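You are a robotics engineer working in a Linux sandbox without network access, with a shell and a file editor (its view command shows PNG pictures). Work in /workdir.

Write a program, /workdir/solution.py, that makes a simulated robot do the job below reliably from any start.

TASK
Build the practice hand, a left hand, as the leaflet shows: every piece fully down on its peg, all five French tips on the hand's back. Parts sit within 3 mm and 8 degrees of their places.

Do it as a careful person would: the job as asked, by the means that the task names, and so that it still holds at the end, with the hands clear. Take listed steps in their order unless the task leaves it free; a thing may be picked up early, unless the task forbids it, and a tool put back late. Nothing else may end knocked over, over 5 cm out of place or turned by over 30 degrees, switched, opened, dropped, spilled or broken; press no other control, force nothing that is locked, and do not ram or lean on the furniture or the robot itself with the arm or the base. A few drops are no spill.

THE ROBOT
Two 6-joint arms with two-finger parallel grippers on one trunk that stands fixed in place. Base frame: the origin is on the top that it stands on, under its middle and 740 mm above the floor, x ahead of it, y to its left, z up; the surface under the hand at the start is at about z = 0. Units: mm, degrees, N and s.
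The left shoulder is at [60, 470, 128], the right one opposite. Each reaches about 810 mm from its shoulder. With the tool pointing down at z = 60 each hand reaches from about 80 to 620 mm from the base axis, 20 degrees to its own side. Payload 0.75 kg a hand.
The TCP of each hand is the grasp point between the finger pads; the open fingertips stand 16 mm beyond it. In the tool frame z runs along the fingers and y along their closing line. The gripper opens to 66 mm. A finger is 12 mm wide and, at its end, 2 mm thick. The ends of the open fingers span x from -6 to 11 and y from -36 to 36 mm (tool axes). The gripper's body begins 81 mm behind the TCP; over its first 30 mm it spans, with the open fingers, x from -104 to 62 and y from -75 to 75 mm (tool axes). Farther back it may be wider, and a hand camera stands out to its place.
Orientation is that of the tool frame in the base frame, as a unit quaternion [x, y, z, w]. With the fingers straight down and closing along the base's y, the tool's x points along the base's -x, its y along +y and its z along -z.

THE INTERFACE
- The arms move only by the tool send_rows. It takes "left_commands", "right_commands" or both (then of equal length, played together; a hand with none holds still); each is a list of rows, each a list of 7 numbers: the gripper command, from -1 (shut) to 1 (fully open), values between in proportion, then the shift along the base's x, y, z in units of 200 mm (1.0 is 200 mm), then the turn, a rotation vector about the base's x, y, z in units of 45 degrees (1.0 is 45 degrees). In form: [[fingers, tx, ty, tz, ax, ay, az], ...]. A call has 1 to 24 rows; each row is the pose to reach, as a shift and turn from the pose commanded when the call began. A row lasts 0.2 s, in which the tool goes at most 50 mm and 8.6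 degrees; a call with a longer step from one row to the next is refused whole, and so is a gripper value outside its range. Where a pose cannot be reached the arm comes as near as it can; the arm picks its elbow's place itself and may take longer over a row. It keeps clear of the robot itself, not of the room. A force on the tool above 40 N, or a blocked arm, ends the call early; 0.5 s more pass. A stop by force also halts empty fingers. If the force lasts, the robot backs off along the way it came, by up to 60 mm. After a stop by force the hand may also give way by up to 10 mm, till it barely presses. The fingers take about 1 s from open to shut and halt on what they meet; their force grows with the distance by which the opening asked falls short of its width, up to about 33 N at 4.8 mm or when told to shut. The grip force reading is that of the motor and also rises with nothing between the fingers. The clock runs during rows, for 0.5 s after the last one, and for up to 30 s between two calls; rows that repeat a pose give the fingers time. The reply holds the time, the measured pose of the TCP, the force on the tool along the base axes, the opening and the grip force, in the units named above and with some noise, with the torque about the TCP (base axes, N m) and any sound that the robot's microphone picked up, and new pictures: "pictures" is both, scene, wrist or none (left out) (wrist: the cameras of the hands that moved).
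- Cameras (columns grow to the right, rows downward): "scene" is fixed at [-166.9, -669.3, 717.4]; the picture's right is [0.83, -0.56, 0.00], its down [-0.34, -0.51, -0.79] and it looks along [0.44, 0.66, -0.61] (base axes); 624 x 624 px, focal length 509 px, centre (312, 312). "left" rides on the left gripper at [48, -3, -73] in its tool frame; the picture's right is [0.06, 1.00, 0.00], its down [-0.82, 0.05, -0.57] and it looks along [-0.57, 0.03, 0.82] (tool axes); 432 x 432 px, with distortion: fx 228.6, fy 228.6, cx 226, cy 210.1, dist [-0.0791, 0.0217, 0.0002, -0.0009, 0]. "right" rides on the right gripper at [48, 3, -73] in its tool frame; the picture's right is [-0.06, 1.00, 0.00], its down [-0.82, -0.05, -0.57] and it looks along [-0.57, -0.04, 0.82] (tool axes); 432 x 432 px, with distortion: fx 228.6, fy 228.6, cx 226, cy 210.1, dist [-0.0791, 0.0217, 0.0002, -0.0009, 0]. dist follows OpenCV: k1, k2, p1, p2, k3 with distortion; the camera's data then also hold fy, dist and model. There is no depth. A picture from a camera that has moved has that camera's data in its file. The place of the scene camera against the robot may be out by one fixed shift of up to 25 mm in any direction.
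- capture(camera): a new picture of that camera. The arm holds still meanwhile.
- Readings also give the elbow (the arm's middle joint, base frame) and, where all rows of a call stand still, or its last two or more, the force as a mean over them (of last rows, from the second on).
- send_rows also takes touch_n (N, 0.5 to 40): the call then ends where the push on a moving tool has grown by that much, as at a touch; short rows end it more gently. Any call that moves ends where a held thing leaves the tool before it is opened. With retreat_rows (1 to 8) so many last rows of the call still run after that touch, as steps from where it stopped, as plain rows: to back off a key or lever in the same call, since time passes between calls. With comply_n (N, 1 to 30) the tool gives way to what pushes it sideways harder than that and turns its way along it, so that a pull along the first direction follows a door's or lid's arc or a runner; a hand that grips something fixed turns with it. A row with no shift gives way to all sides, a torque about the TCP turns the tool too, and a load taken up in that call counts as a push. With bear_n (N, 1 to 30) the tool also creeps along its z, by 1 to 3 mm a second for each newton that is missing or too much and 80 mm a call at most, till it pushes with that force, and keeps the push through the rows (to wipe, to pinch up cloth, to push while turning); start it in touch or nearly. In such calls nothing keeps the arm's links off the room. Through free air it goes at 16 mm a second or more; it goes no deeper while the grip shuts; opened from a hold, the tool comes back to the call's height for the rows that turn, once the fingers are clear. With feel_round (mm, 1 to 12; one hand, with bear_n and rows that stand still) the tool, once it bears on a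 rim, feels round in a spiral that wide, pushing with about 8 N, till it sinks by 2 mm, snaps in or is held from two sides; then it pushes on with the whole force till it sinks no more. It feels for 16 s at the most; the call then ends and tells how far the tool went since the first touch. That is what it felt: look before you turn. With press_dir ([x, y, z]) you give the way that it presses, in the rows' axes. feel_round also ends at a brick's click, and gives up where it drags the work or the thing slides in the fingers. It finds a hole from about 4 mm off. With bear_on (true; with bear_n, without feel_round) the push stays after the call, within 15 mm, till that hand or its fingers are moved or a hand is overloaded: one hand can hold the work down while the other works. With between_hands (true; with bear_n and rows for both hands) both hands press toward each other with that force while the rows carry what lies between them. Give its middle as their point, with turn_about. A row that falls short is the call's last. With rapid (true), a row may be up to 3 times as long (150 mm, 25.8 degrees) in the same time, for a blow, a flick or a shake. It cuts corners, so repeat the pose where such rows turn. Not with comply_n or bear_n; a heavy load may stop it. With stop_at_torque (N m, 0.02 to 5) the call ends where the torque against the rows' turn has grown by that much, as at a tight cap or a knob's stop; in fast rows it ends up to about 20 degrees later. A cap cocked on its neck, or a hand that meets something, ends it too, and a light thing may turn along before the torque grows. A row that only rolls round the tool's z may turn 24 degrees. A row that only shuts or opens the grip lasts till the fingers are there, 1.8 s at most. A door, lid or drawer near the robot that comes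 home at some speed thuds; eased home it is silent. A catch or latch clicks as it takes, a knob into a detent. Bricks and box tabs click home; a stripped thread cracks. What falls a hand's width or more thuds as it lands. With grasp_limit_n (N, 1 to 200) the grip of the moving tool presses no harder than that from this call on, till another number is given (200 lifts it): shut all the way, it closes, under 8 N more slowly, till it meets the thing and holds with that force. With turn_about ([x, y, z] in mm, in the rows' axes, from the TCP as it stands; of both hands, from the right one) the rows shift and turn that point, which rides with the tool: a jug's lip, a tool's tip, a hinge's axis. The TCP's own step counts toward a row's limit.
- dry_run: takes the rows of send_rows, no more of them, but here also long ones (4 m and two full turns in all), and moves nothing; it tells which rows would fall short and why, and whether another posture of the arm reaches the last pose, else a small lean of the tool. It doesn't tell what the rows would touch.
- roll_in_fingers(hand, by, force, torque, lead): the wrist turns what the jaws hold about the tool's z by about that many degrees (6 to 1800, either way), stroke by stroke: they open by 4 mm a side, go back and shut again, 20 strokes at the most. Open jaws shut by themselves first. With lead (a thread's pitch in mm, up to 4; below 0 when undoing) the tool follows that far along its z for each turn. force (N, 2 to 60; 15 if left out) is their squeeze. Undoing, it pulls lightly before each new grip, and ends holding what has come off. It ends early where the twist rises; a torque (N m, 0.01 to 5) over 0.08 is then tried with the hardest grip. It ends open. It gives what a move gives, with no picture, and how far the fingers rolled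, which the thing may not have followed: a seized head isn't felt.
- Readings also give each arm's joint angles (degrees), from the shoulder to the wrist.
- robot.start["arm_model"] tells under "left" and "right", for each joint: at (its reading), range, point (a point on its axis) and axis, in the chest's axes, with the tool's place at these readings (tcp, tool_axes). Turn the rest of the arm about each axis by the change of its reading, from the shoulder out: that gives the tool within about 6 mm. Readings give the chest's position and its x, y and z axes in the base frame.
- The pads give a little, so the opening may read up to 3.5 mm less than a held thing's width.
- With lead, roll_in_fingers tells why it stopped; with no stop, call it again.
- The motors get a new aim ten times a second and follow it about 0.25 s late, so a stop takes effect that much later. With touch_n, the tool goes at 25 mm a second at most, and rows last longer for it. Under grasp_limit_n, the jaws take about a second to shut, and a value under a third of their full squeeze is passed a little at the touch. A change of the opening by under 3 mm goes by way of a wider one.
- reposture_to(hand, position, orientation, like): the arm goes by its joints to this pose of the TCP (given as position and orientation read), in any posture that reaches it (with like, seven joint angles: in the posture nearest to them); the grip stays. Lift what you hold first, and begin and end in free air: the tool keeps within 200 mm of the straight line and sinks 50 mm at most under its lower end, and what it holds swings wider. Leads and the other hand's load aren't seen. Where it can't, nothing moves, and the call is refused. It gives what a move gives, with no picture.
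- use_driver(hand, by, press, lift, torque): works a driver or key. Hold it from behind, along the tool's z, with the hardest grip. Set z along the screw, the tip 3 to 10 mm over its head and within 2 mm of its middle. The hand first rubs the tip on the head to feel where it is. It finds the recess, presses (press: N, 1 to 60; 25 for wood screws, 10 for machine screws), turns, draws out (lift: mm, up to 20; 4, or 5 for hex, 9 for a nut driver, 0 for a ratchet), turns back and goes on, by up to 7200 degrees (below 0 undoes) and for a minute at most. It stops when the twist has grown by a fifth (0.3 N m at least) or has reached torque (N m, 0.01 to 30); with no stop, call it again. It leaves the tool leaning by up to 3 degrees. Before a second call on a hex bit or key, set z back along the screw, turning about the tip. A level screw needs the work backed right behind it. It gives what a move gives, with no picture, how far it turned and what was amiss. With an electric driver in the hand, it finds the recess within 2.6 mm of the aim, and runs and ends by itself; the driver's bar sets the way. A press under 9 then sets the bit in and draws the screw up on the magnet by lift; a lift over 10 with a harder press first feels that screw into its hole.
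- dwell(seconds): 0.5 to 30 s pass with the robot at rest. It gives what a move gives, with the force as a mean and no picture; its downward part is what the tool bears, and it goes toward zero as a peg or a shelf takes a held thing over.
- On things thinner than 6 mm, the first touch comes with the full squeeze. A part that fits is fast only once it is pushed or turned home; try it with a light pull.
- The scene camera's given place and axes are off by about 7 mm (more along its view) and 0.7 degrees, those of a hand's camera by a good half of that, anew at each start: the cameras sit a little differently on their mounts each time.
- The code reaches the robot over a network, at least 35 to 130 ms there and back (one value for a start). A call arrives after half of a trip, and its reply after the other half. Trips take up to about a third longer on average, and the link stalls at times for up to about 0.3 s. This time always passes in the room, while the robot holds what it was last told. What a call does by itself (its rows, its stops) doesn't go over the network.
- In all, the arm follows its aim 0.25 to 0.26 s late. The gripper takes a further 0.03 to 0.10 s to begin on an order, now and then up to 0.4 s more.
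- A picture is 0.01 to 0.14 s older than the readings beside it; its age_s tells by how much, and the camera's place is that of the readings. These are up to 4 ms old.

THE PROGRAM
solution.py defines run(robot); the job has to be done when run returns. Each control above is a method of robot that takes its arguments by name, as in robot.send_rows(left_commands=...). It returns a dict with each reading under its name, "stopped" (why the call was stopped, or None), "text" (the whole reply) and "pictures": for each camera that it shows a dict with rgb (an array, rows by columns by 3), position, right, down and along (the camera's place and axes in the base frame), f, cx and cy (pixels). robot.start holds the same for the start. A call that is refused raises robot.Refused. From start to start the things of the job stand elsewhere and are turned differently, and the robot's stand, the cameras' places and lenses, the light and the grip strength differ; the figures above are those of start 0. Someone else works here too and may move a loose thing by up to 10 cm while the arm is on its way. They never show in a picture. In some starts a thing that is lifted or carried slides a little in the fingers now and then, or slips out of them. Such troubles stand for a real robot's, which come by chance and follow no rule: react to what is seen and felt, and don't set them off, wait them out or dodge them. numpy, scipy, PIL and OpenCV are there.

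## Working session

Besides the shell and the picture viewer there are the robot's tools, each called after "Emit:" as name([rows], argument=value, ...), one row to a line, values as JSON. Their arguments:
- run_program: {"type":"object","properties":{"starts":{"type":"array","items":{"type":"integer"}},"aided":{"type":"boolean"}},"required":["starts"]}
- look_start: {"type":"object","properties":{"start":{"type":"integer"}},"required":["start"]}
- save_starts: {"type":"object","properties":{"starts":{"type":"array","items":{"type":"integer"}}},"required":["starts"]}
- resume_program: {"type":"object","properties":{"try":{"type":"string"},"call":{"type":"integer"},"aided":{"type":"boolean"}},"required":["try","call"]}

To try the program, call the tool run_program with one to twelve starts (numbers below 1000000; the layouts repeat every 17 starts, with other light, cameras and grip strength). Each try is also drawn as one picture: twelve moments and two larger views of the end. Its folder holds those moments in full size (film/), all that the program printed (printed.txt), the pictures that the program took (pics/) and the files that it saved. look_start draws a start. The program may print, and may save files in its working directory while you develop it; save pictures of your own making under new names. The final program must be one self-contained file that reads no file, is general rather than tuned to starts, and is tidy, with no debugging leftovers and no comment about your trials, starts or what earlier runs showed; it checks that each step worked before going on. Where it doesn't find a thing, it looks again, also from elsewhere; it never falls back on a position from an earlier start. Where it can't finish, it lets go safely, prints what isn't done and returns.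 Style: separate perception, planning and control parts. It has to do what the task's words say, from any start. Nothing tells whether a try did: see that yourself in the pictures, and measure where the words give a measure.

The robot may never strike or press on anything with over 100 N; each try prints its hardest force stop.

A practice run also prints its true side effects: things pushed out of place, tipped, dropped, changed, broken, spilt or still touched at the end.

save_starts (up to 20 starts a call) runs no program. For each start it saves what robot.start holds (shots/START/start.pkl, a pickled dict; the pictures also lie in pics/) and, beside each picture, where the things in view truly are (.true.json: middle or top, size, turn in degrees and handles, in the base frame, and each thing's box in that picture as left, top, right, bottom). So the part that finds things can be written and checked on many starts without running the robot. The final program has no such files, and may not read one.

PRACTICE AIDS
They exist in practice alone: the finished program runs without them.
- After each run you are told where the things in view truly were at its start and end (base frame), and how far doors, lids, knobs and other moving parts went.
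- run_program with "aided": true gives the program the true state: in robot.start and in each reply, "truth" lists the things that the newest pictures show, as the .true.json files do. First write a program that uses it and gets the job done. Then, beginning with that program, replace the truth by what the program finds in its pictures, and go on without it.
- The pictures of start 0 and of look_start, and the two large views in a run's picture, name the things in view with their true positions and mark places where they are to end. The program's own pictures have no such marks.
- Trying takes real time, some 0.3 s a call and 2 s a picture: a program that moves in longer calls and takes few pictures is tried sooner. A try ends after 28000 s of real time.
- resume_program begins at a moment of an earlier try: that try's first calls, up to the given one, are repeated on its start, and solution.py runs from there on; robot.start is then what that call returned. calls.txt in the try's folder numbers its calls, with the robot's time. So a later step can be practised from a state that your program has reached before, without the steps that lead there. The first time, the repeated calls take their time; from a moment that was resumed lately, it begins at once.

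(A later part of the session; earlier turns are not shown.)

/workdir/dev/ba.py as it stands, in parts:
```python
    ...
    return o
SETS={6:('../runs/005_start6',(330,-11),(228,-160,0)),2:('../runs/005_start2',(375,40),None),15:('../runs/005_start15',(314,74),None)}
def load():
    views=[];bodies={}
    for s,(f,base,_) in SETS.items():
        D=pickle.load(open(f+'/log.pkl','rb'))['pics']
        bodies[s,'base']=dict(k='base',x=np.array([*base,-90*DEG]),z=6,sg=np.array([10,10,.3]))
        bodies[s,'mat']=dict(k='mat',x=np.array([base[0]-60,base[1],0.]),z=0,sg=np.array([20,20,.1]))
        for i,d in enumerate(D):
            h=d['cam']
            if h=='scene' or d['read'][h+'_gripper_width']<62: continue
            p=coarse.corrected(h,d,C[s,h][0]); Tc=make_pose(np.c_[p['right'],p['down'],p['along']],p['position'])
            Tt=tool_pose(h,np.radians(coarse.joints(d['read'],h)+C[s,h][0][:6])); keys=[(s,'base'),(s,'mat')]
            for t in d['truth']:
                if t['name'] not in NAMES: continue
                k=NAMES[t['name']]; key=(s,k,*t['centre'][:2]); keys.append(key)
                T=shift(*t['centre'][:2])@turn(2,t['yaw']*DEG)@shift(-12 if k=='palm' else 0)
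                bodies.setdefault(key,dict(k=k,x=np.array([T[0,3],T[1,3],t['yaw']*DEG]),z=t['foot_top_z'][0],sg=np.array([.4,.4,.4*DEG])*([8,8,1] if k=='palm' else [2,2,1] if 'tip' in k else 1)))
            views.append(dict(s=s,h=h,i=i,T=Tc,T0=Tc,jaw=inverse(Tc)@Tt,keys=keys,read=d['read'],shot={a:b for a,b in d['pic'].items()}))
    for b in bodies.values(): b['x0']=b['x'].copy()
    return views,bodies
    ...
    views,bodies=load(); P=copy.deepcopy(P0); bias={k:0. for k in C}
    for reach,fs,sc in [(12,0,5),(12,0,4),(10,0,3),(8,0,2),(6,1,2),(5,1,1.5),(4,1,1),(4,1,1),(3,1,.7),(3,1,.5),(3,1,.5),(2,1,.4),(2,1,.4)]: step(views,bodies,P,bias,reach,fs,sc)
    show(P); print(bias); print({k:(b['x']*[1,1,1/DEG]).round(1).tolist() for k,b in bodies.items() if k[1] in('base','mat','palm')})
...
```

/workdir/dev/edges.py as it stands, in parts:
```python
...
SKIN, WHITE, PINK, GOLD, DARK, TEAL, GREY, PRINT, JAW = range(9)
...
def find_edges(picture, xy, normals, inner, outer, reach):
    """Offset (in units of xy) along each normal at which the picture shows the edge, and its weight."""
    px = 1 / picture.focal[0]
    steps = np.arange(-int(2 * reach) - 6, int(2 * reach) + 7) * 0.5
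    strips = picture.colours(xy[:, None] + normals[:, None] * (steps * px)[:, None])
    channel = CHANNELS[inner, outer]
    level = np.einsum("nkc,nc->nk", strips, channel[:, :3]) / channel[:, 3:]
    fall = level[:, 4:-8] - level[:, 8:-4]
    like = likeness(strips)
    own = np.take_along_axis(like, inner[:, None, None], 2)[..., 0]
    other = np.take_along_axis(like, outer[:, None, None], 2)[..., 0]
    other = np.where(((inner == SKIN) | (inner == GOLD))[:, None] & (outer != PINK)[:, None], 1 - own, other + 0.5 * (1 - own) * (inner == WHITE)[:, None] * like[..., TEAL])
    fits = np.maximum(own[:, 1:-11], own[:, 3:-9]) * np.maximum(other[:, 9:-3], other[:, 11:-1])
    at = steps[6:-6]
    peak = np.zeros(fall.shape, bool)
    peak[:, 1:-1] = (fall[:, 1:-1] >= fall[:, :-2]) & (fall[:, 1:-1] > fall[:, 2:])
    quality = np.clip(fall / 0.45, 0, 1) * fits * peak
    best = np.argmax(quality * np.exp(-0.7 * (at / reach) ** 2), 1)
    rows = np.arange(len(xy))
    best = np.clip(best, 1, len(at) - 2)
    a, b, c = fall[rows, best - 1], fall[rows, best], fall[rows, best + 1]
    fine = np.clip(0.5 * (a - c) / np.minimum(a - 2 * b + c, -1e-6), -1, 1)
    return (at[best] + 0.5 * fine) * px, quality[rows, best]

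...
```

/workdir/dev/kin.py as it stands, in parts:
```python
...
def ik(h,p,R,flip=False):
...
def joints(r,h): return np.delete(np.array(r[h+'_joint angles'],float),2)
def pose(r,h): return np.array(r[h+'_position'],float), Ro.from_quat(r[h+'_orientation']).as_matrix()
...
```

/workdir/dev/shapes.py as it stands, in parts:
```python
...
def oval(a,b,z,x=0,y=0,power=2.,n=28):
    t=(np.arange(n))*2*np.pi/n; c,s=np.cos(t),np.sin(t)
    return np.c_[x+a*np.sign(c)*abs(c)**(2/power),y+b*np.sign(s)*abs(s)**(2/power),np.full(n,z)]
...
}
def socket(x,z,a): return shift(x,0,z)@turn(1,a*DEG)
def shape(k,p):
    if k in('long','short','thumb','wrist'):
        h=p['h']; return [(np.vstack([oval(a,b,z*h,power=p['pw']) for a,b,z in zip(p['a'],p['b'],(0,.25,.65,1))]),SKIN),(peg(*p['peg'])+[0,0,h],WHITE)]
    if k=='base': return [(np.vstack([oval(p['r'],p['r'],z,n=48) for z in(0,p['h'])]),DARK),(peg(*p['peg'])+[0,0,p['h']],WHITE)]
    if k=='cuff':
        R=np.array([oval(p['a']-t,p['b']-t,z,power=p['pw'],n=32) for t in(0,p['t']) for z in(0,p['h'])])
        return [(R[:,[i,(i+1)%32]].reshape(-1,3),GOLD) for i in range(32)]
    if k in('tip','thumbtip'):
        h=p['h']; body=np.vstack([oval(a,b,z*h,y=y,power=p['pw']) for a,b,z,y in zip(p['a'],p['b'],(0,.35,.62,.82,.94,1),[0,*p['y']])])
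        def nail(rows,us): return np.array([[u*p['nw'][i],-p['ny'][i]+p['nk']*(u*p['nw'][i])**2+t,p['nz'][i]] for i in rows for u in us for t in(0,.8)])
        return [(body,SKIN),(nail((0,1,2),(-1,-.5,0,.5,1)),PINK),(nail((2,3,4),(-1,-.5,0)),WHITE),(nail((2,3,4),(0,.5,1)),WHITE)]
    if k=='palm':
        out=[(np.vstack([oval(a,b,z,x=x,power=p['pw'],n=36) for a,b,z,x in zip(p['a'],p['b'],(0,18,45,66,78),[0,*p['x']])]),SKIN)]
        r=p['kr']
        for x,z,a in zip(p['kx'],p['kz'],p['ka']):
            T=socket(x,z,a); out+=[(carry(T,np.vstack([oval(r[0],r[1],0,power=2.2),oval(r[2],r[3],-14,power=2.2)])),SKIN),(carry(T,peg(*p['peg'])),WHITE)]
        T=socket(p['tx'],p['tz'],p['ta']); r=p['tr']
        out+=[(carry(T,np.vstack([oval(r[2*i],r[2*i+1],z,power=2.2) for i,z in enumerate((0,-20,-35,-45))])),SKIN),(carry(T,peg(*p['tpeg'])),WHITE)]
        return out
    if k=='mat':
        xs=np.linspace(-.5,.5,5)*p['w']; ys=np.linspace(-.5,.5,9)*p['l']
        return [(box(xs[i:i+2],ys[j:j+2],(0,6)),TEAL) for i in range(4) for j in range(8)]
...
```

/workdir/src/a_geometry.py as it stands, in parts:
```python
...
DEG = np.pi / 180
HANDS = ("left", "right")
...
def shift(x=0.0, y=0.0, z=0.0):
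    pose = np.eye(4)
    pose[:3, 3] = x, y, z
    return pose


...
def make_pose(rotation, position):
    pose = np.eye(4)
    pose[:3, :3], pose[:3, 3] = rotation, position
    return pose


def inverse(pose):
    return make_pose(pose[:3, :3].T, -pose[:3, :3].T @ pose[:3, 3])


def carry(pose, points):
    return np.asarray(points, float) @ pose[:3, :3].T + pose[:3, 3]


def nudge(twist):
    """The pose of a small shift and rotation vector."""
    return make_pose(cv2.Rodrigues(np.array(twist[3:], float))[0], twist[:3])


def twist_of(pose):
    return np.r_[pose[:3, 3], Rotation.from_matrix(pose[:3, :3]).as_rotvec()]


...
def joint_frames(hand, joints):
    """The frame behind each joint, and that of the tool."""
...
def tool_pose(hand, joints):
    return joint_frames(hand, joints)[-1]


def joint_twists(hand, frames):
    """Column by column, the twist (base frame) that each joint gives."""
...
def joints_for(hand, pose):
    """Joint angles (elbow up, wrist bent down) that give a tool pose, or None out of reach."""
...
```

View /workdir/pics/a.png

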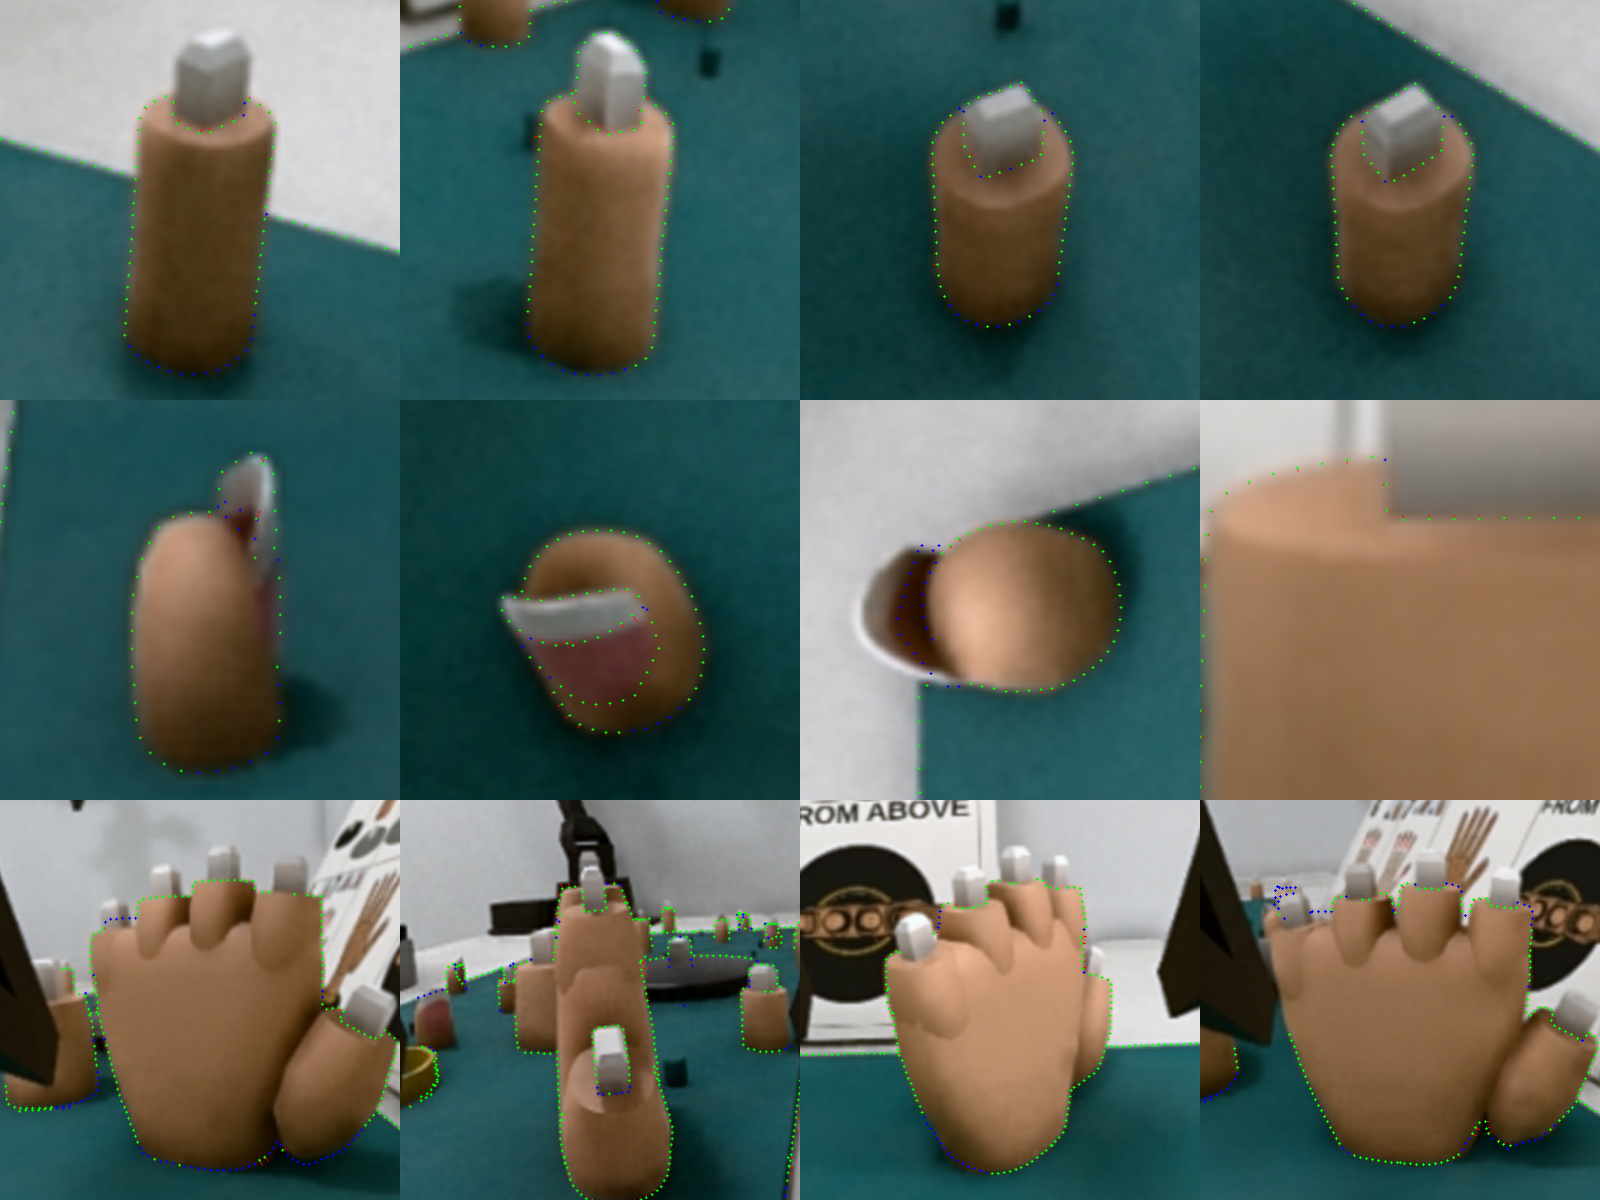

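```bash
cd /workdir/dev; python3 - <<'EOF'
import re
s=open('shapes.py').read()
a=s.index("P0={"); b=s.index("def socket")
s=s[:a]+'''P0={
'long':dict(h=36.,a=[9.3,9.1,8.7,8.9],b=[8.9,8.7,8.3,8.5],pw=2.3,peg=[8.4,5.65,11,1.2,2.5]),
'short':dict(h=21.,a=[8.7,8.7,8.3,8.3],b=[8.3,8.3,7.9,7.8],pw=2.3,peg=[8.4,5.65,11,1.2,2.5]),
'thumb':dict(h=28.,a=[11.4,11.2,10.8,11],b=[10.4,10.3,9.8,9.8],pw=2.3,peg=[11.2,7.3,12,1.2,2.5]),
'wrist':dict(h=44.,a=[28,27,26,24.8],b=[20.8,20,19,17.2],pw=2.3,peg=[22,12,18,1.2,2.5]),
'base':dict(r=62.,h=12.,peg=[22,12,24,1.2,2.5]),
'cuff':dict(a=33.6,b=26.5,t=3.,h=12.,pw=2.),
'tip':dict(h=25.2,a=[8.2,8.45,8.07,6.9,5,1.],b=[7.7,7.55,7.07,5.6,4.3,1.],y=[0.,0,0,0,0],pw=2.3,nw=[3,6.5,6.9,6,2.6],nz=[8.4,14.4,23.7,27.4,31],ny=[8.05,8.5,8.5,8.2,8.2],nk=.074),
'thumbtip':dict(h=30.,a=[10.6,10.9,10.4,8.9,6.4,1.],b=[9.6,9.4,8.8,7,5.4,1.],y=[0.,0,0,0,0],pw=2.3,nw=[3.9,8.4,8.9,7.7,3.3],nz=[10.,17,28,32,36],ny=[10,10.4,10.4,10.1,10.1],nk=.057),
'palm':dict(a=[24,31.5,41,42.7,39,27],b=[17,16.6,15,12.5,10,6],x=[0.,0,0,0,6],pw=2.8,
  kx=[-34.,-11.7,10.8,33],kz=[74.,84,88,83],ka=[-9.,-3,2,8],kr=[9.3,8.9,10.4,10.4,10,12],peg=[8.4,5.65,11,1.2,2.5],
  tx=54.,tz=44.,ta=28.,tr=[11.2,10.4,14.8,14.5,12,13.6,5.5,5.4],tpeg=[11.2,7.3,12,1.2,2.5]),
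'mat':dict(w=310.,l=660.),
}
'''+s[b:]
s=s.replace("h=p['h']; return [(np.vstack([oval(a,b,z*h,power=p['pw']) for a,b,z in zip(p['a'],p['b'],(0,.25,.65,1))]),SKIN),","h=p['h']; R=[oval(a,b,z*h,power=p['pw']) for a,b,z in zip(p['a'],p['b'],(0,.25,.6,1))]; return [(np.vstack(R[:3]),SKIN),(np.vstack(R[2:]),SKIN),")
s=s.replace("(0,18,45,66,78)","(0,18,45,62,71,77)").replace("oval(r[2],r[3],-14,power=2.2)]","oval(r[2],r[3],-7,power=2.2),oval(r[4],r[5],-17,power=2.2)]")
open('shapes.py','w').write(s)
s=open('ba.py').read()
s=s.replace("(314,74)","(315,55)").replace("(330,-11)","(325,-10)")
s=s.replace("for t in d['truth']:\n                if","for t in [t for t in d['truth'] if t['name']!='thumb tip']+([dict(name='thumb tip',centre=[200,-169,24],yaw=111,foot_top_z=[6,42])] if s==2 else []):\n                if").replace("shift(-12 if","shift(-10 if")
s=s.replace("[(12,0,5),(12,0,4),(10,0,3),(8,0,2),(6,1,2),(5,1,1.5),(4,1,1),(4,1,1),","[(12,0,5),(12,0,3),(8,0,2),(5,1,1.5),(4,1,1),")
open('ba.py','w').write(s)
s=open('edges.py').read()
s=s.replace("    fall = level[:, 4:-8] - level[:, 8:-4]\n","    fall = level[:, 4:-8] - level[:, 8:-4]\n    shade = np.clip(np.maximum(strips[:, 2:-10], strips[:, 10:-2]).max(2) / 130, 0.35, 1)\n").replace("np.clip(fall / 0.45, 0, 1)","np.clip(fall / shade / 0.45, 0, 1)")
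open('edges.py','w').write(s)
EOF
export OMP_NUM_THREADS=1 OPENBLAS_NUM_THREADS=1; python3 ba.py | tail -13
cat > kerr.py <<'EOF'
from ba import *
views,bodies,P,bias=pickle.load(open('ba.pkl','rb'))
def shotpose(p): return make_pose(np.c_[p['right'],p['down'],p['along']],p['position'])
MASS=[(2,(30,0,170),1.0),(3,(0,0,130),.7),(5,(0,0,90),.9)]
def torques(h,q):
    F=joint_frames(h,q); J=joint_twists(h,F); t=np.zeros(6)
    for n,c,m in MASS:
        X=carry(F[n-1 if n<5 else 5],c); v=J[:3]+np.cross(J[3:].T,X).T; t[:n if n<5 else 6]+=(-v[2]*m*9.81e-3)[:n if n<5 else 6]
    return t
if __name__=='__main__':
  for s in (6,2,15):
    for h in HANDS:
        V=[v for v in views if v['s']==s and v['h']==h and v['n']>250 and v['e']<.4]
        Q=[np.radians(coarse.joints(v['read'],h)) for v in V]
        mounts=[twist_of(inverse(tool_pose(h,q))@shotpose(v['shot'])) for q,v in zip(Q,V)]; M0=nudge(np.median(mounts,0))
        Q=[joints_for(h,shotpose(v['shot'])@inverse(M0)) for v in V]; TQ=[torques(h,q) for q in Q]
        W=[np.linalg.cholesky(np.linalg.inv(np.linalg.inv(v['H']*8+np.eye(6)*1e-6)+np.diag([.3,.3,.3,.001,.001,.001])**2)).T for v in V]
        for mode in (0,1):
            def err(x): return np.array([twist_of(inverse(v['T'])@tool_pose(h,q+DEG*(x[:6]+mode*x[12:18]*t))@M0@nudge(x[6:12]*[1,1,1,DEG,DEG,DEG])) for q,t,v in zip(Q,TQ,V)])
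            r=least_squares(lambda x:np.r_[np.einsum('nij,nj->ni',W,err(x)).ravel(),x/np.r_[[3]*6,[5]*3,[.5]*3,[2]*6]],np.zeros(18),loss='soft_l1',f_scale=2)
            print(s,h,len(V),'off',r.x[:6].round(1),'mount',r.x[6:12].round(1),'k',r.x[12:].round(2),'res',(1.48*np.median(abs(err(r.x)),0)/[1,1,1,DEG,DEG,DEG]).round(2))
EOF
python3 kerr.py
```

```text
2 {'base': 0.17, 'mat': 0.18, 'wrist': 0.23, 'short': 0.22, 'long': 0.24, 'tip': 0.24, 'cuff': 0.26, 'palm': 0.24, 'thumb': 0.22, 'thumbtip': 0.19}
long {'h': 35.65, 'a': [9.34, 9.12, 9.06, 8.96], 'b': [8.91, 8.71, 8.74, 8.56], 'pw': 2.29, 'peg': [8.31, 5.61, 11.44, 1.18, 2.41]}
short {'h': 20.81, 'a': [8.71, 8.81, 8.61, 8.31], 'b': [8.27, 8.36, 8.26, 7.8], 'pw': 2.27, 'peg': [8.42, 5.63, 11.28, 1.36, 2.55]}
thumb {'h': 27.45, 'a': [11.51, 11.2, 10.94, 11.13], 'b': [10.43, 10.3, 10.2, 9.84], 'pw': 2.24, 'peg': [11.25, 7.09, 12.45, 1.25, 2.71]}
wrist {'h': 43.48, 'a': [28.03, 27.0, 26.46, 24.77], 'b': [20.83, 20.0, 19.81, 17.26], 'pw': 2.28, 'peg': [22.1, 12.08, 18.26, 1.25, 2.59]}
base {'r': 61.72, 'h': 11.65, 'peg': [22.25, 11.9, 24.16, 1.18, 2.48]}
cuff {'a': 33.57, 'b': 26.43, 't': 3.02, 'h': 12.07, 'pw': 2.0}
tip {'h': 24.69, 'a': [8.09, 8.46, 8.09, 7.04, 5.44, 1.11], 'b': [7.67, 7.55, 7.1, 5.88, 4.58, 1.19], 'y': [0.02, -0.06, -0.15, -0.26, -0.3], 'pw': 2.31, 'nw': [3.04, 6.6, 6.91, 6.01, 2.56], 'nz': [8.3, 14.36, 23.63, 27.34, 31.04], 'ny': [8.01, 8.58, 8.54, 8.12, 8.19], 'nk': 0.075}
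thumbtip {'h': 29.04, 'a': [10.76, 11.4, 10.7, 9.09, 6.97, 1.0], 'b': [9.75, 9.66, 8.88, 6.74, 5.35, 0.99], 'y': [-0.17, -0.35, 0.24, -0.11, -0.01], 'pw': 2.28, 'nw': [4.14, 8.51, 8.71, 7.52, 3.24], 'nz': [10.1, 15.61, 27.33, 31.52, 35.54], 'ny': [10.14, 10.38, 10.54, 10.06, 10.13], 'nk': 0.049}
palm {'a': [21.93, 31.47, 40.84, 42.02, 39.7, 26.7], 'b': [17.14, 16.61, 14.85, 13.06, 10.68, 4.85], 'x': [-0.3, -0.13, 0.03, -0.15, 6.3], 'pw': 2.98, 'kx': [-34.54, -12.01, 10.49, 32.91], 'kz': [73.79, 83.7, 87.63, 82.56], 'ka': [-9.46, -2.57, 1.71, 7.61], 'kr': [9.21, 8.79, 10.12, 11.3, 10.23, 12.83], 'peg': [8.37, 5.77, 11.01, 1.32, 2.73], 'tx': 53.93, 'tz': 43.65, 'ta': 26.67, 'tr': [11.22, 10.41, 14.81, 14.55, 11.75, 13.64, 4.58, 5.2], 'tpeg': [11.1, 7.37, 12.09, 1.32, 2.9]}
mat {'w': 308.75, 'l': 659.29}
{(6, 'left'): np.float64(-0.044319510866547694), (6, 'right'): np.float64(-0.02133194622612434), (2, 'left'): np.float64(-0.000162151269478696), (2, 'right'): np.float64(0.02223990646768259), (15, 'left'): np.float64(-0.035796365480403165), (15, 'right'): np.float64(0.04106879641851143)}
{(6, 'base'): [325.1, -9.9, -90.2], (6, 'mat'): [264.9, -9.8, 0.0], (6, 'palm', 366.0, -270.0): [362.2, -261.0, -66.0], (2, 'base'): [375.1, 40.0, -90.2], (2, 'mat'): [314.8, 40.1, 0.0], (2, 'palm', 408.0, -188.0): [400.2, -182.2, -38.3], (15, 'base'): [300.5, 48.6, -85.2], (15, 'mat'): [238.7, 40.2, -0.1], (15, 'palm', 320.0, -165.0): [319.9, -155.3, -90.1]}
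6 left 32 off [-0.4 -0.6  0.7  2.3 -1.8 -1.7] mount [-1.   5.  -1.4 -0.3 -0.3 -0.1] k [0. 0. 0. 0. 0. 0.] res [1.61 1.03 1.14 0.14 0.19 0.15]
6 left 32 off [-0.4 -0.8  0.   2.4 -1.8 -1.7] mount [-1.   5.  -1.2 -0.3 -0.3 -0.1] k [ 0.    0.02  0.22  0.37 -0.17  0.  ] res [1.56 1.26 1.03 0.15 0.19 0.15]
6 right 51 off [ 0.9 -0.5  0.6 -0.2 -2.4  2.6] mount [ 0.9  4.8  1.3 -0.1  0.2  0.2] k [0. 0. 0. 0. 0. 0.] res [1.76 1.77 1.2  0.19 0.11 0.09]
6 right 51 off [ 0.9 -0.7 -0.2 -0.2 -2.4  2.6] mount [ 0.9  5.   1.4 -0.2  0.1  0.2] k [ 0.    0.04  0.25  0.68 -0.07  0.  ] res [1.57 1.6  0.9  0.14 0.12 0.12]
2 left 28 off [ 0.3 -0.8  0.8  0.2 -1.7  4.4] mount [ 1.9 -0.  -5.3  0.2  0.2 -0. ] k [0. 0. 0. 0. 0. 0.] res [0.87 1.15 0.98 0.14 0.12 0.09]
2 left 28 off [ 0.3 -1.  -0.   0.2 -1.6  4.4] mount [ 1.8 -0.  -5.   0.2  0.1 -0. ] k [-0.    0.03  0.24  0.53  0.25  0.  ] res [1.08 0.9  1.05 0.14 0.11 0.1 ]
2 right 50 off [ 0.9 -0.2  0.1 -0.4 -1.9  0. ] mount [ 2.1 -5.  -5.9 -0.3  0.1  0. ] k [0. 0. 0. 0. 0. 0.] res [1.28 1.27 1.38 0.11 0.18 0.2 ]
2 right 50 off [ 0.9 -0.5 -0.2 -0.4 -1.9  0.1] mount [ 2.1 -4.9 -5.9 -0.3  0.1  0. ] k [-0.    0.05  0.12  0.3  -0.23  0.  ] res [1.15 1.33 1.25 0.14 0.19 0.2 ]
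15 left 17 off [-1.5  0.2 -0.3  3.4  1.  -0.6] mount [ 0.8 -4.5 -5.5  0.1  0.2  0.1] k [0. 0. 0. 0. 0. 0.] res [1.75 1.15 0.39 0.2  0.2  0.1 ]
15 left 17 off [-1.6  0.1  0.7  3.5  1.2 -0.7] mount [ 1.2 -4.8 -4.9  0.2  0.3  0.2] k [-0.    0.01 -0.34 -1.82  0.36  0.  ] res [1.75 0.98 0.55 0.2  0.15 0.08]
15 right 40 off [ 0.2  0.4  0.  -0.9  0.  -0.4] mount [-2.6 -1.5 -4.7 -0.1  0.1  0.1] k [0. 0. 0. 0. 0. 0.] res [0.88 0.96 0.58 0.2  0.17 0.14]
15 right 40 off [ 0.2  0.5 -0.5 -1.  -0.  -0.4] mount [-2.6 -1.4 -5.  -0.1  0.1  0.1] k [-0.   -0.01  0.17 -0.27 -0.23  0.  ] res [0.91 0.96 0.48 0.2  0.2  0.14]
```

```bash
cd /workdir/dev; cat > kerr2.py <<'EOF'
from kerr import *
for s in (6,2):
    L=pickle.load(open(SETS[s][0]+'/log.pkl','rb'))['log']; idx={l[2]['clock']:i for i,l in enumerate(L)}
    for h in HANDS:
        V=[v for v in views if v['s']==s and v['h']==h and v['n']>250 and v['e']<.4 and v['read'][h+'_gripper_width']>65]
        Q=[np.radians(coarse.joints(v['read'],h)) for v in V]
        mounts=np.array([twist_of(inverse(tool_pose(h,q))@shotpose(v['shot'])) for q,v in zip(Q,V)]); M0=nudge(np.median(mounts,0))
        Q2=[joints_for(h,shotpose(v['shot'])@inverse(M0)) for v in V]; TQ=[torques(h,q) for q in Q]
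        print('mount scatter',mounts.std(0).round(3),'q scatter',(np.array(Q2)-Q).std(0).round(4)/DEG)
        E=[];Dr=[]
        for v,q in zip(V,Q):
            i=idx[v['read']['clock']]; E.append((joints_for(h,make_pose(L[i][1][1],L[i][1][0]))-q)/DEG); Dr.append(np.clip((q/DEG-coarse.joints(L[i-1][2],h))/1.,-1,1))
        E=np.array(E); Dr=np.array(Dr); print(' e mean',E.mean(0).round(2),'e dir',[(np.polyfit(Dr[:,j],E[:,j],1)[0]).round(2) for j in range(6)],'rest',[np.std(E[:,j]-np.polyval(np.polyfit(Dr[:,j],E[:,j],1),Dr[:,j])).round(2) for j in range(6)])
        W=[np.linalg.cholesky(np.linalg.inv(np.linalg.inv(v['H']*8+np.eye(6)*1e-6)+np.diag([.3,.3,.3,.001,.001,.001])**2)).T for v in V]
        for name,F,QQ in (('dir',Dr,Q),('dir',Dr,Q2),('e',E-E.mean(0),Q2)):
            def err(x): return np.array([twist_of(inverse(v['T'])@tool_pose(h,q+DEG*(x[:6]+x[12:18]*t+x[18:24]*f))@M0@nudge(x[6:12]*[1,1,1,DEG,DEG,DEG])) for q,t,f,v in zip(QQ,TQ,F,V)])
            r=least_squares(lambda x:np.r_[np.einsum('nij,nj->ni',W,err(x)).ravel(),x/np.r_[[3]*6,[5]*3,[.5]*3,[2]*12]],np.zeros(24),loss='soft_l1',f_scale=2)
            print(s,h,name,'k',r.x[12:18].round(2),'f',r.x[18:].round(2),'res',(1.48*np.median(abs(err(r.x)),0)/[1,1,1,DEG,DEG,DEG]).round(2))
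print(np.array(TQ).mean(0),np.array(TQ).std(0))
EOF
python3 kerr2.py
```

```text
mount scatter [0.743 0.615 0.433 0.001 0.001 0.001] q scatter [0.07448451 0.10886198 0.17188734 0.05729578 0.09740283 0.09740283]
 e mean [ 0.19  0.05 -0.13 -0.19 -0.86  0.3 ] e dir [np.float64(0.19), np.float64(0.54), np.float64(0.41), np.float64(0.02), np.float64(0.04), np.float64(0.14)] rest [np.float64(0.4), np.float64(0.64), np.float64(0.99), np.float64(0.75), np.float64(1.24), np.float64(0.68)]
6 left dir k [-0.    0.01  0.36  0.26 -0.11  0.  ] f [ 0.03  0.06  0.02 -0.08  0.03  0.01] res [1.5  1.07 1.16 0.16 0.16 0.17]
6 left dir k [ 0.    0.01  0.24  0.14 -0.16 -0.  ] f [ 0.01  0.03 -0.   -0.07  0.02  0.01] res [1.66 1.26 0.99 0.16 0.2  0.15]
6 left e k [ 0.    0.03  0.3   0.5  -0.26 -0.  ] f [-0.08  0.06  0.09  0.06  0.04  0.03] res [1.37 1.22 0.92 0.15 0.2  0.15]
mount scatter [0.416 0.281 0.288 0.001 0.001 0.001] q scatter [0.0515662  0.07448451 0.08594367 0.04010705 0.05729578 0.0515662 ]
 e mean [ 0.5   0.28  0.89 -0.78 -2.18  0.68] e dir [np.float64(-0.12), np.float64(0.25), np.float64(0.3), np.float64(0.07), np.float64(0.19), np.float64(0.73)] rest [np.float64(0.49), np.float64(1.1), np.float64(1.17), np.float64(0.91), np.float64(1.28), np.float64(1.05)]
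6 right dir k [0.   0.05 0.22 0.69 0.15 0.  ] f [0.05 0.01 0.08 0.02 0.09 0.01] res [1.3  1.34 1.06 0.15 0.11 0.12]
6 right dir k [0.   0.05 0.19 0.77 0.07 0.  ] f [0.06 0.01 0.08 0.02 0.1  0.  ] res [1.65 1.5  1.14 0.1  0.11 0.11]
6 right e k [-0.    0.03  0.14  0.85  0.05  0.  ] f [-0.02  0.04  0.14  0.05  0.18 -0.01] res [1.69 1.38 1.08 0.11 0.1  0.12]
mount scatter [0.72  0.632 0.436 0.002 0.002 0.001] q scatter [0.05729578 0.06875494 0.08021409 0.07448451 0.08594367 0.05729578]
 e mean [-0.02 -0.01 -0.26 -0.05 -0.58  0.33] e dir [np.float64(0.16), np.float64(0.18), np.float64(0.61), np.float64(-0.34), np.float64(0.36), np.float64(-0.15)] rest [np.float64(0.46), np.float64(0.62), np.float64(0.78), np.float64(0.61), np.float64(0.71), np.float64(0.47)]
2 left dir k [ 0.    0.01  0.09  0.93  0.67 -0.  ] f [ 0.03 -0.04 -0.06  0.08  0.12  0.01] res [1.1  0.93 1.24 0.2  0.12 0.12]
2 left dir k [-0.    0.02  0.11  0.74  0.31  0.  ] f [ 0.02 -0.03 -0.07  0.05  0.05 -0.  ] res [1.18 0.99 0.77 0.16 0.1  0.1 ]
2 left e k [0.   0.01 0.27 0.32 0.23 0.  ] f [ 0.15 -0.08 -0.13 -0.05 -0.23  0.07] res [1.16 0.69 0.95 0.14 0.1  0.09]
mount scatter [0.407 0.329 0.35  0.002 0.002 0.001] q scatter [0.04010705 0.07448451 0.14323945 0.06302536 0.08594367 0.09740283]
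 e mean [ 0.22 -0.52  0.36 -0.04 -0.84  0.33] e dir [np.float64(0.23), np.float64(0.38), np.float64(0.25), np.float64(-0.27), np.float64(-0.02), np.float64(0.18)] rest [np.float64(0.44), np.float64(0.62), np.float64(0.87), np.float64(0.74), np.float64(0.66), np.float64(0.61)]
2 right dir k [-0.    0.04  0.15  0.4  -0.18  0.  ] f [0.01 0.02 0.04 0.05 0.02 0.02] res [1.09 1.21 1.41 0.11 0.19 0.17]
2 right dir k [ 0.    0.05  0.15  0.33 -0.23 -0.  ] f [0.01 0.02 0.02 0.03 0.01 0.02] res [1.15 1.26 1.23 0.14 0.18 0.18]
2 right e k [ 0.    0.05  0.2   0.25 -0.13  0.  ] f [0.05 0.08 0.13 0.01 0.04 0.08] res [1.16 1.27 1.05 0.13 0.2  0.17]
[ 0.00000000e+00  6.00008957e+00  3.35570325e+00  3.57347169e-02
 -2.59427680e-02 -8.93956908e-18] [0.00000000e+00 1.70101046e+00 2.14764165e-01 2.51894130e-01
 1.27298773e-01 7.45790728e-17]
```

```bash
cd /workdir/dev; cat > kerr3.py <<'EOF'
from kerr import *
np.set_printoptions(linewidth=200,suppress=True)
for s in (6,2):
    for h in HANDS:
        V=[v for v in views if v['s']==s and v['h']==h and v['n']>250 and v['e']<.4 and v['read'][h+'_gripper_width']>65]
        Q=[np.radians(coarse.joints(v['read'],h)) for v in V]
        M0=nudge(np.median([twist_of(inverse(tool_pose(h,q))@shotpose(v['shot'])) for q,v in zip(Q,V)],0))
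        W=np.array([np.linalg.cholesky(np.linalg.inv(np.linalg.inv(v['H']*8+np.eye(6)*1e-6)+np.diag([.3,.3,.3,.001,.001,.001])**2)).T for v in V])
        TQ=[torques(h,q) for q in Q]
        def fit(name,f,sg):
            def err(x): return np.array([twist_of(inverse(v['T'])@f(q+DEG*x[:6],t,x[12:])@M0@nudge(x[6:12]*[1,1,1,DEG,DEG,DEG])) for q,t,v in zip(Q,TQ,V)])
            r=least_squares(lambda x:np.r_[np.einsum('nij,nj->ni',W,err(x)).ravel(),x/np.r_[[3]*6,[5]*3,[.5]*3,sg]],np.zeros(12+len(sg)),loss='soft_l1',f_scale=2)
            e=err(r.x); ew=np.array([np.r_[v['T'][:3,:3]@a[:3],v['T'][:3,:3]@a[3:]/DEG] for v,a in zip(V,e)])
            print(s,h,name,r.x[12:].round(2),'res',(1.48*np.median(abs(ew),0)).round(2)); return ew
        ew=fit('plain',lambda q,t,x:tool_pose(h,q),[])
        fit('base',lambda q,t,x:shift(*SHOULDER[h])@nudge(x*[1,1,1,DEG,DEG,0])@shift(*-SHOULDER[h])@tool_pose(h,q),[5]*6)
        fit('gain',lambda q,t,x:tool_pose(h,q+(q-np.mean(Q,0))*x/100),[3]*6)
        fit('sin',lambda q,t,x:tool_pose(h,q+DEG*(np.sin(q)*x[:6]+np.cos(q)*x[6:])),[1]*12)
        fit('play',lambda q,t,x:tool_pose(h,q+DEG*(np.tanh(t/.05)*x[:6]+t*x[6:])),[1]*12)
        if s==6 and h=='right':
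            for q,e,v in sorted(zip(Q,ew,V),key=lambda a:a[0][0])[::2]: print((q/DEG).round(),e.round(2),np.sqrt(np.diag(np.linalg.inv(v['H']*8)))[:3].round(1),v['i'])
EOF
python3 kerr3.py
```

```text
6 left plain [] res [1.66 1.97 1.12 0.16 0.18 0.1 ]
6 left base [-5.94  1.43  0.18 -0.06  0.14  0.  ] res [0.67 0.4  0.5  0.11 0.13 0.1 ]
6 left gain [ 0.7   0.23 -0.22 -0.59 -0.04  0.1 ] res [1.06 1.31 0.79 0.19 0.21 0.15]
6 left sin [ 0.61  0.2  -0.09 -0.32 -0.62  0.13  0.03  0.18  0.12 -0.15 -0.34  0.1 ] res [0.91 1.37 0.83 0.16 0.24 0.12]
6 left play [ 0.   -0.08 -0.01 -0.07 -0.19 -0.   -0.    0.02  0.3   0.73  0.66  0.  ] res [1.32 1.59 0.85 0.17 0.18 0.11]
6 right plain [] res [1.31 2.7  1.34 0.13 0.14 0.07]
6 right base [-7.31  0.49 -0.39  0.03  0.45  0.  ] res [0.31 0.33 0.31 0.07 0.08 0.06]
6 right gain [ 0.73  0.5   0.07 -0.82  0.43  0.07] res [1.21 1.81 1.04 0.16 0.11 0.13]
6 right sin [ 0.22  0.32  0.87 -0.5   0.15  0.06 -0.4  -0.77 -0.2   0.6  -0.09  0.04] res [1.25 1.57 0.88 0.18 0.13 0.12]
6 right play [ 0.   -0.08 -0.03 -0.04  0.11 -0.    0.    0.04  0.27  0.73 -0.47  0.  ] res [1.23 2.23 0.91 0.15 0.13 0.07]
[ -14.   34.   76.   35.  107. -134.] [4.67 3.52 1.82 0.13 0.26 0.  ] [0.4 0.7 0.8] 43
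[  -4.    5.  118.   41.   73. -119.] [ 1.79  2.29  0.66  0.17  0.28 -0.01] [0.1 0.2 0.1] 48
[  0. -24. 112.  15.  88. -67.] [ 1.63  2.55 -0.4   0.23 -0.04  0.02] [0.5 0.4 0.4] 45
[  7.  -2. 102.  15.  83. -95.] [ 1.6   1.63  1.54  0.15 -0.06 -0.05] [0.3 0.3 0.3] 24
[ 20.   7.  92.  16.  80. -81.] [ 0.82  1.83  1.6   0.09 -0.04 -0.  ] [0.1 0.2 0.1] 49
[ 22.  11.  90.  16.  79. -82.] [ 0.75  2.22  1.75  0.08 -0.01  0.  ] [0.1 0.2 0.1] 10
[ 29. -18. 100.   1.  99. -13.] [-0.09  2.1   0.1   0.06 -0.24  0.01] [0.7 0.7 0.6] 33
[ 30.  -6. 109.  16.  77. -80.] [ 0.62  0.62  0.32  0.05  0.04 -0.05] [0.1 0.1 0.1] 4
[ 42.   5.  88.   0.  89. -87.] [ 0.45 -0.1   1.15 -0.07 -0.17  0.08] [0.2 0.2 0.1] 37
[ 44.   3.  92.  -1.  85. 107.] [ 3.6   2.97  0.8  -0.02 -0.03  0.02] [0.2 0.5 0.3] 27
[49. 20. 82. -0. 77. 80.] [ 1.47  4.38  0.94 -0.07 -0.16  0.07] [0.2 0.2 0.1] 11
[ 51.  41.  39.   0. 103. -96.] [ 1.4   1.02  1.32 -0.19  0.07  0.02] [0.3 0.3 0.1] 3
[ 53. -16. 137. -10.  48. -77.] [ 2.32 -2.68 -0.23 -0.08 -0.11  0.02] [0.2 0.1 0.1] 41
[ 54.  -4. 108.   2.  77.  -5.] [ 0.09  0.31 -0.12 -0.14  0.02 -0.02] [0.2 0.2 0.1] 5
[  55.   -3.  106.    2.   65. -101.] [ 1.84 -2.16 -0.9  -0.06  0.1  -0.05] [0.2 0.2 0.1] 47
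[ 58.  -0. 106.   1.  74.  22.] [ 0.26  1.2  -0.16 -0.05 -0.07  0.05] [0.2 0.2 0.1] 7
[ 60. -22. 145.  -8.  43.  30.] [ 1.16 -0.26 -1.15  0.08  0.06 -0.06] [0.2 0.2 0.1] 39
[ 63.  -0. 105.   1.  77. -18.] [-0.06 -1.21  0.02 -0.17 -0.04 -0.1 ] [0.2 0.2 0.1] 15
[65. 24. 70.  0. 87. 51.] [-0.28  2.24  0.61  0.02 -0.05  0.01] [0.3 0.3 0.1] 12
[ 68.  22.  82.   1.  78. -56.] [ 0.22 -2.5  -0.24 -0.29 -0.09  0.  ] [0.2 0.2 0.1] 46
[ 71.  -5. 132.  26.  28. -41.] [ 0.86 -3.22 -1.18 -0.31  0.21 -0.12] [0.3 0.2 0.1] 34
[ 72.  15.  87.   1.  81. -78.] [ 1.59 -3.41  0.21 -0.17 -0.1  -0.06] [0.4 0.6 0.2] 25
[ 74. -23. 131. -32.  68.  90.] [ 2.59  1.05 -1.59  0.17 -0.16  0.12] [0.3 0.3 0.2] 30
[ 89. -35. 133. -31.  80.  89.] [ 2.54  0.75 -2.24  0.03 -0.18  0.13] [0.5 0.5 0.3] 16
[ 93. -12. 126. -33.  64.  95.] [ 2.34 -0.9  -2.1   0.02 -0.07  0.14] [0.3 0.3 0.1] 13
[104.  -2. 125. -43.  71. 118.] [ 2.92 -1.49 -2.04  0.08 -0.15  0.18] [0.3 0.2 0.1] 20
2 left plain [] res [1.28 1.3  1.19 0.16 0.18 0.11]
2 left base [-6.06 -0.08 -0.67 -0.16  0.62  0.  ] res [0.37 0.31 0.37 0.1  0.14 0.06]
2 left gain [ 0.41 -0.15 -0.62 -0.63 -0.66  0.03] res [1.5  1.3  1.25 0.16 0.28 0.12]
2 left sin [-0.13 -0.04 -0.77 -0.41  0.74 -0.03 -0.46  1.22  0.62  0.53  0.95 -0.13] res [1.37 1.43 1.04 0.17 0.24 0.12]
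2 left play [-0.   -0.09 -0.01  0.18 -0.1   0.   -0.    0.02  0.26 -0.01  1.06  0.  ] res [1.29 1.8  1.38 0.16 0.22 0.08]
2 right plain [] res [1.65 1.94 0.89 0.18 0.19 0.09]
2 right base [-8.51  1.87 -0.21  0.09 -0.11  0.  ] res [0.29 0.37 0.4  0.08 0.09 0.07]
2 right gain [ 0.62  0.47 -0.   -0.36  0.05  0.07] res [1.26 1.31 0.71 0.19 0.19 0.08]
2 right sin [ 0.37  0.19  0.07 -0.24 -0.69  0.07 -0.21 -0.34  0.01  0.46 -0.21 -0.01] res [1.26 1.28 0.83 0.17 0.18 0.09]
2 right play [-0.   -0.04 -0.03 -0.14 -0.07 -0.   -0.    0.04  0.12  0.66  0.06  0.  ] res [1.52 1.91 0.77 0.21 0.16 0.1 ]
```

```bash
cd /workdir/dev
python3 -c "
from kin import *
import pickle
np.set_printoptions(linewidth=200,suppress=True)
L=pickle.load(open('../runs/005_start6/log.pkl','rb'))['log']
for i,(h,(p,R),r) in enumerate(L):
    if h=='right' and (i<14 or i%9==0):
        pm,Rm=pose(r,h); print(i,(pm-p).round(1),Ro.from_matrix(R.T@Rm).as_rotvec(degrees=True).round(1),(joints(r,h)-ik(h,p,R)).round(1),joints(r,h),r['right_wrist_force'])
"
```

```text
1 [-1.1  0.8  9.2] [-1.   0.5  0.1] [-0.7  0.2 -1.9  1.1  1.9 -0.5] [ 15.6 -20.2 102.8   1.1  97.6  15.8] [4.9, 1.9, 4.0]
2 [-1.4 -4.9  8.4] [-0.8 -0.2  0.1] [-0.3 -2.   0.6  1.4  0.3 -1.7] [ 75.8  -3.8 119.9 -26.9  42.3  55.5] [0.3, 0.6, 3.0]
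3 [-1.7 -7.   4.8] [-0.3 -0.2 -0.7] [ 0.4 -1.7  1.1 -0.   0.6 -0.8] [ 89.5  -2.8 120.1 -33.5  65.5 102.1] [0.7, -4.9, 0.0]
4 [-2.5 -3.9  1.7] [-2.6  0.2  0.4] [-0.5  1.  -1.9  1.1  3.3 -0.1] [ 57.6  32.2  55.   -5.   95.6 -60.4] [-6.7, -10.0, -3.1]
5 [-2.  -2.4  0. ] [-2.8 -0.7  0.3] [-0.2  2.5 -4.4  0.4  4.8  0.2] [ 51.   40.9  38.8   0.4 103.2 -96.4] [-3.2, -2.5, -1.5]
6 [-1.9 -4.   3.7] [-2.3  0.  -0.2] [-0.7  0.7 -1.5  0.4  3.2 -0.7] [ 29.6  -6.4 108.7  15.5  76.8 -79.9] [6.1, 2.6, 1.2]
7 [-3.8 -6.4  5.1] [-1.5  0.5 -0.3] [-1.1 -1.2  0.4  1.5  1.5 -1.7] [ 53.7  -4.2 107.6   1.5  77.3  -5.2] [-1.6, -5.0, -2.6]
8 [-0.4 -3.7  3.7] [-2.7  0.   0.5] [-0.7  0.9 -2.1  1.2  3.6 -0.4] [ 65.1  19.6  75.4   1.2  87.4 -63.3] [-4.1, -7.2, -2.7]
9 [-1.9  0.3  3.7] [-0.8  0.5 -0.6] [-0.2 -0.2 -0.5  0.9  0.9 -1. ] [ 58.   -0.2 106.5   0.9  73.9  21.5] [3.8, 5.9, -0.3]
10 [-2.3 -6.7  3.9] [-2.5  0.   0.8] [-0.7 -0.  -0.8  0.5  3.3  0.2] [ 59.6   3.5 103.1  15.8  71.6 -76. ] [-3.0, -6.0, -2.1]
11 [ 1.2 -2.1  6.4] [-0.7  0.1 -0.2] [-0.8 -1.8 -0.   3.7 -0.3 -4.9] [100.1 -15.6 146.3 -57.   26.3  83.4] [0.2, 5.1, -0.1]
12 [-0.  -7.7 -1.3] [-0.6  0.8 -0.4] [-0.4 -1.6  1.1  2.1  0.1 -2.5] [100.5 -27.  136.3 -33.4  42.4  55.7] [-0.1, 0.3, -3.4]
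13 [-3.5 -3.6  2.7] [-2.5  0.1  0.9] [-0.5  0.6 -1.4  0.1  3.3  0.6] [ 21.8  10.3  88.7  15.2  81.  -81.1] [-6.8, -2.6, -2.2]
18 [-2.9 -6.3  2.1] [-0.1  0.5  0.6] [-0.2 -1.4  1.8  0.4 -0.3  0.4] [64.7 23.6 69.7  0.4 86.8 50.8] [-3.4, -7.1, -2.4]
27 [-3.9 -2.  -4.6] [-2.4 -1.5  1.5] [ 0.   1.5 -0.8 -0.8  2.2  0.9] [ -14.1   19.6   89.8   40.5  102.5 -135. ] [-0.2, -0.3, -2.9]
36 [ 0.1 -1.4  9.8] [-1.5 -0.6  0.7] [-0.  -0.1 -1.9 -0.8  2.9  2. ] [  -3.4   21.8  102.7   42.1   87.5 -132.3] [1.2, -0.1, 3.0]
45 [ 1.2 -2.1  3.6] [-0.1 -0.3  0.5] [-0.1 -0.6 -0.1 -0.3  0.5  0.5] [ 73.3 -11.1 116.3   3.7  60.   62.2] [1.7, 6.4, 2.0]
54 [-0.5 -2.1  9.1] [-1.4 -0.2  0.3] [-1.  -1.4 -0.6  1.9  2.8 -2. ] [ 71.4  -5.4 132.1  25.6  27.5 -40.8] [0.5, 0.5, 2.5]
63 [-6.  -1.4  2. ] [-2.5  0.4  0.6] [-1.3  0.3 -0.6  1.2  2.9 -0.7] [  6.3 -27.2 119.1  13.5  81.9 -55.9] [-0.2, 1.4, -3.7]
72 [-3.5 -8.3  1.8] [-2.4  0.1 -0.2] [-0.6 -0.4  0.4  1.3  2.2 -1.1] [ 68.3  21.9  82.2   1.3  78.1 -55.9] [-2.2, -6.7, -0.9]
81 [-2.6 -3.4  1.2] [-2.8 -1.   0.1] [-0.2  1.3 -2.4  0.7  3.9 -0. ] [ 64.4  27.1  62.3   0.7  93.4 -92.2] [-3.9, -9.5, -2.9]
90 [-1.  -1.6  7.3] [-1.   0.2 -0. ] [-1.1 -0.  -1.4  1.   1.5 -1.1] [ 15.2 -20.4 103.3   1.   97.2  15.2] [2.0, -0.5, 1.1]
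```

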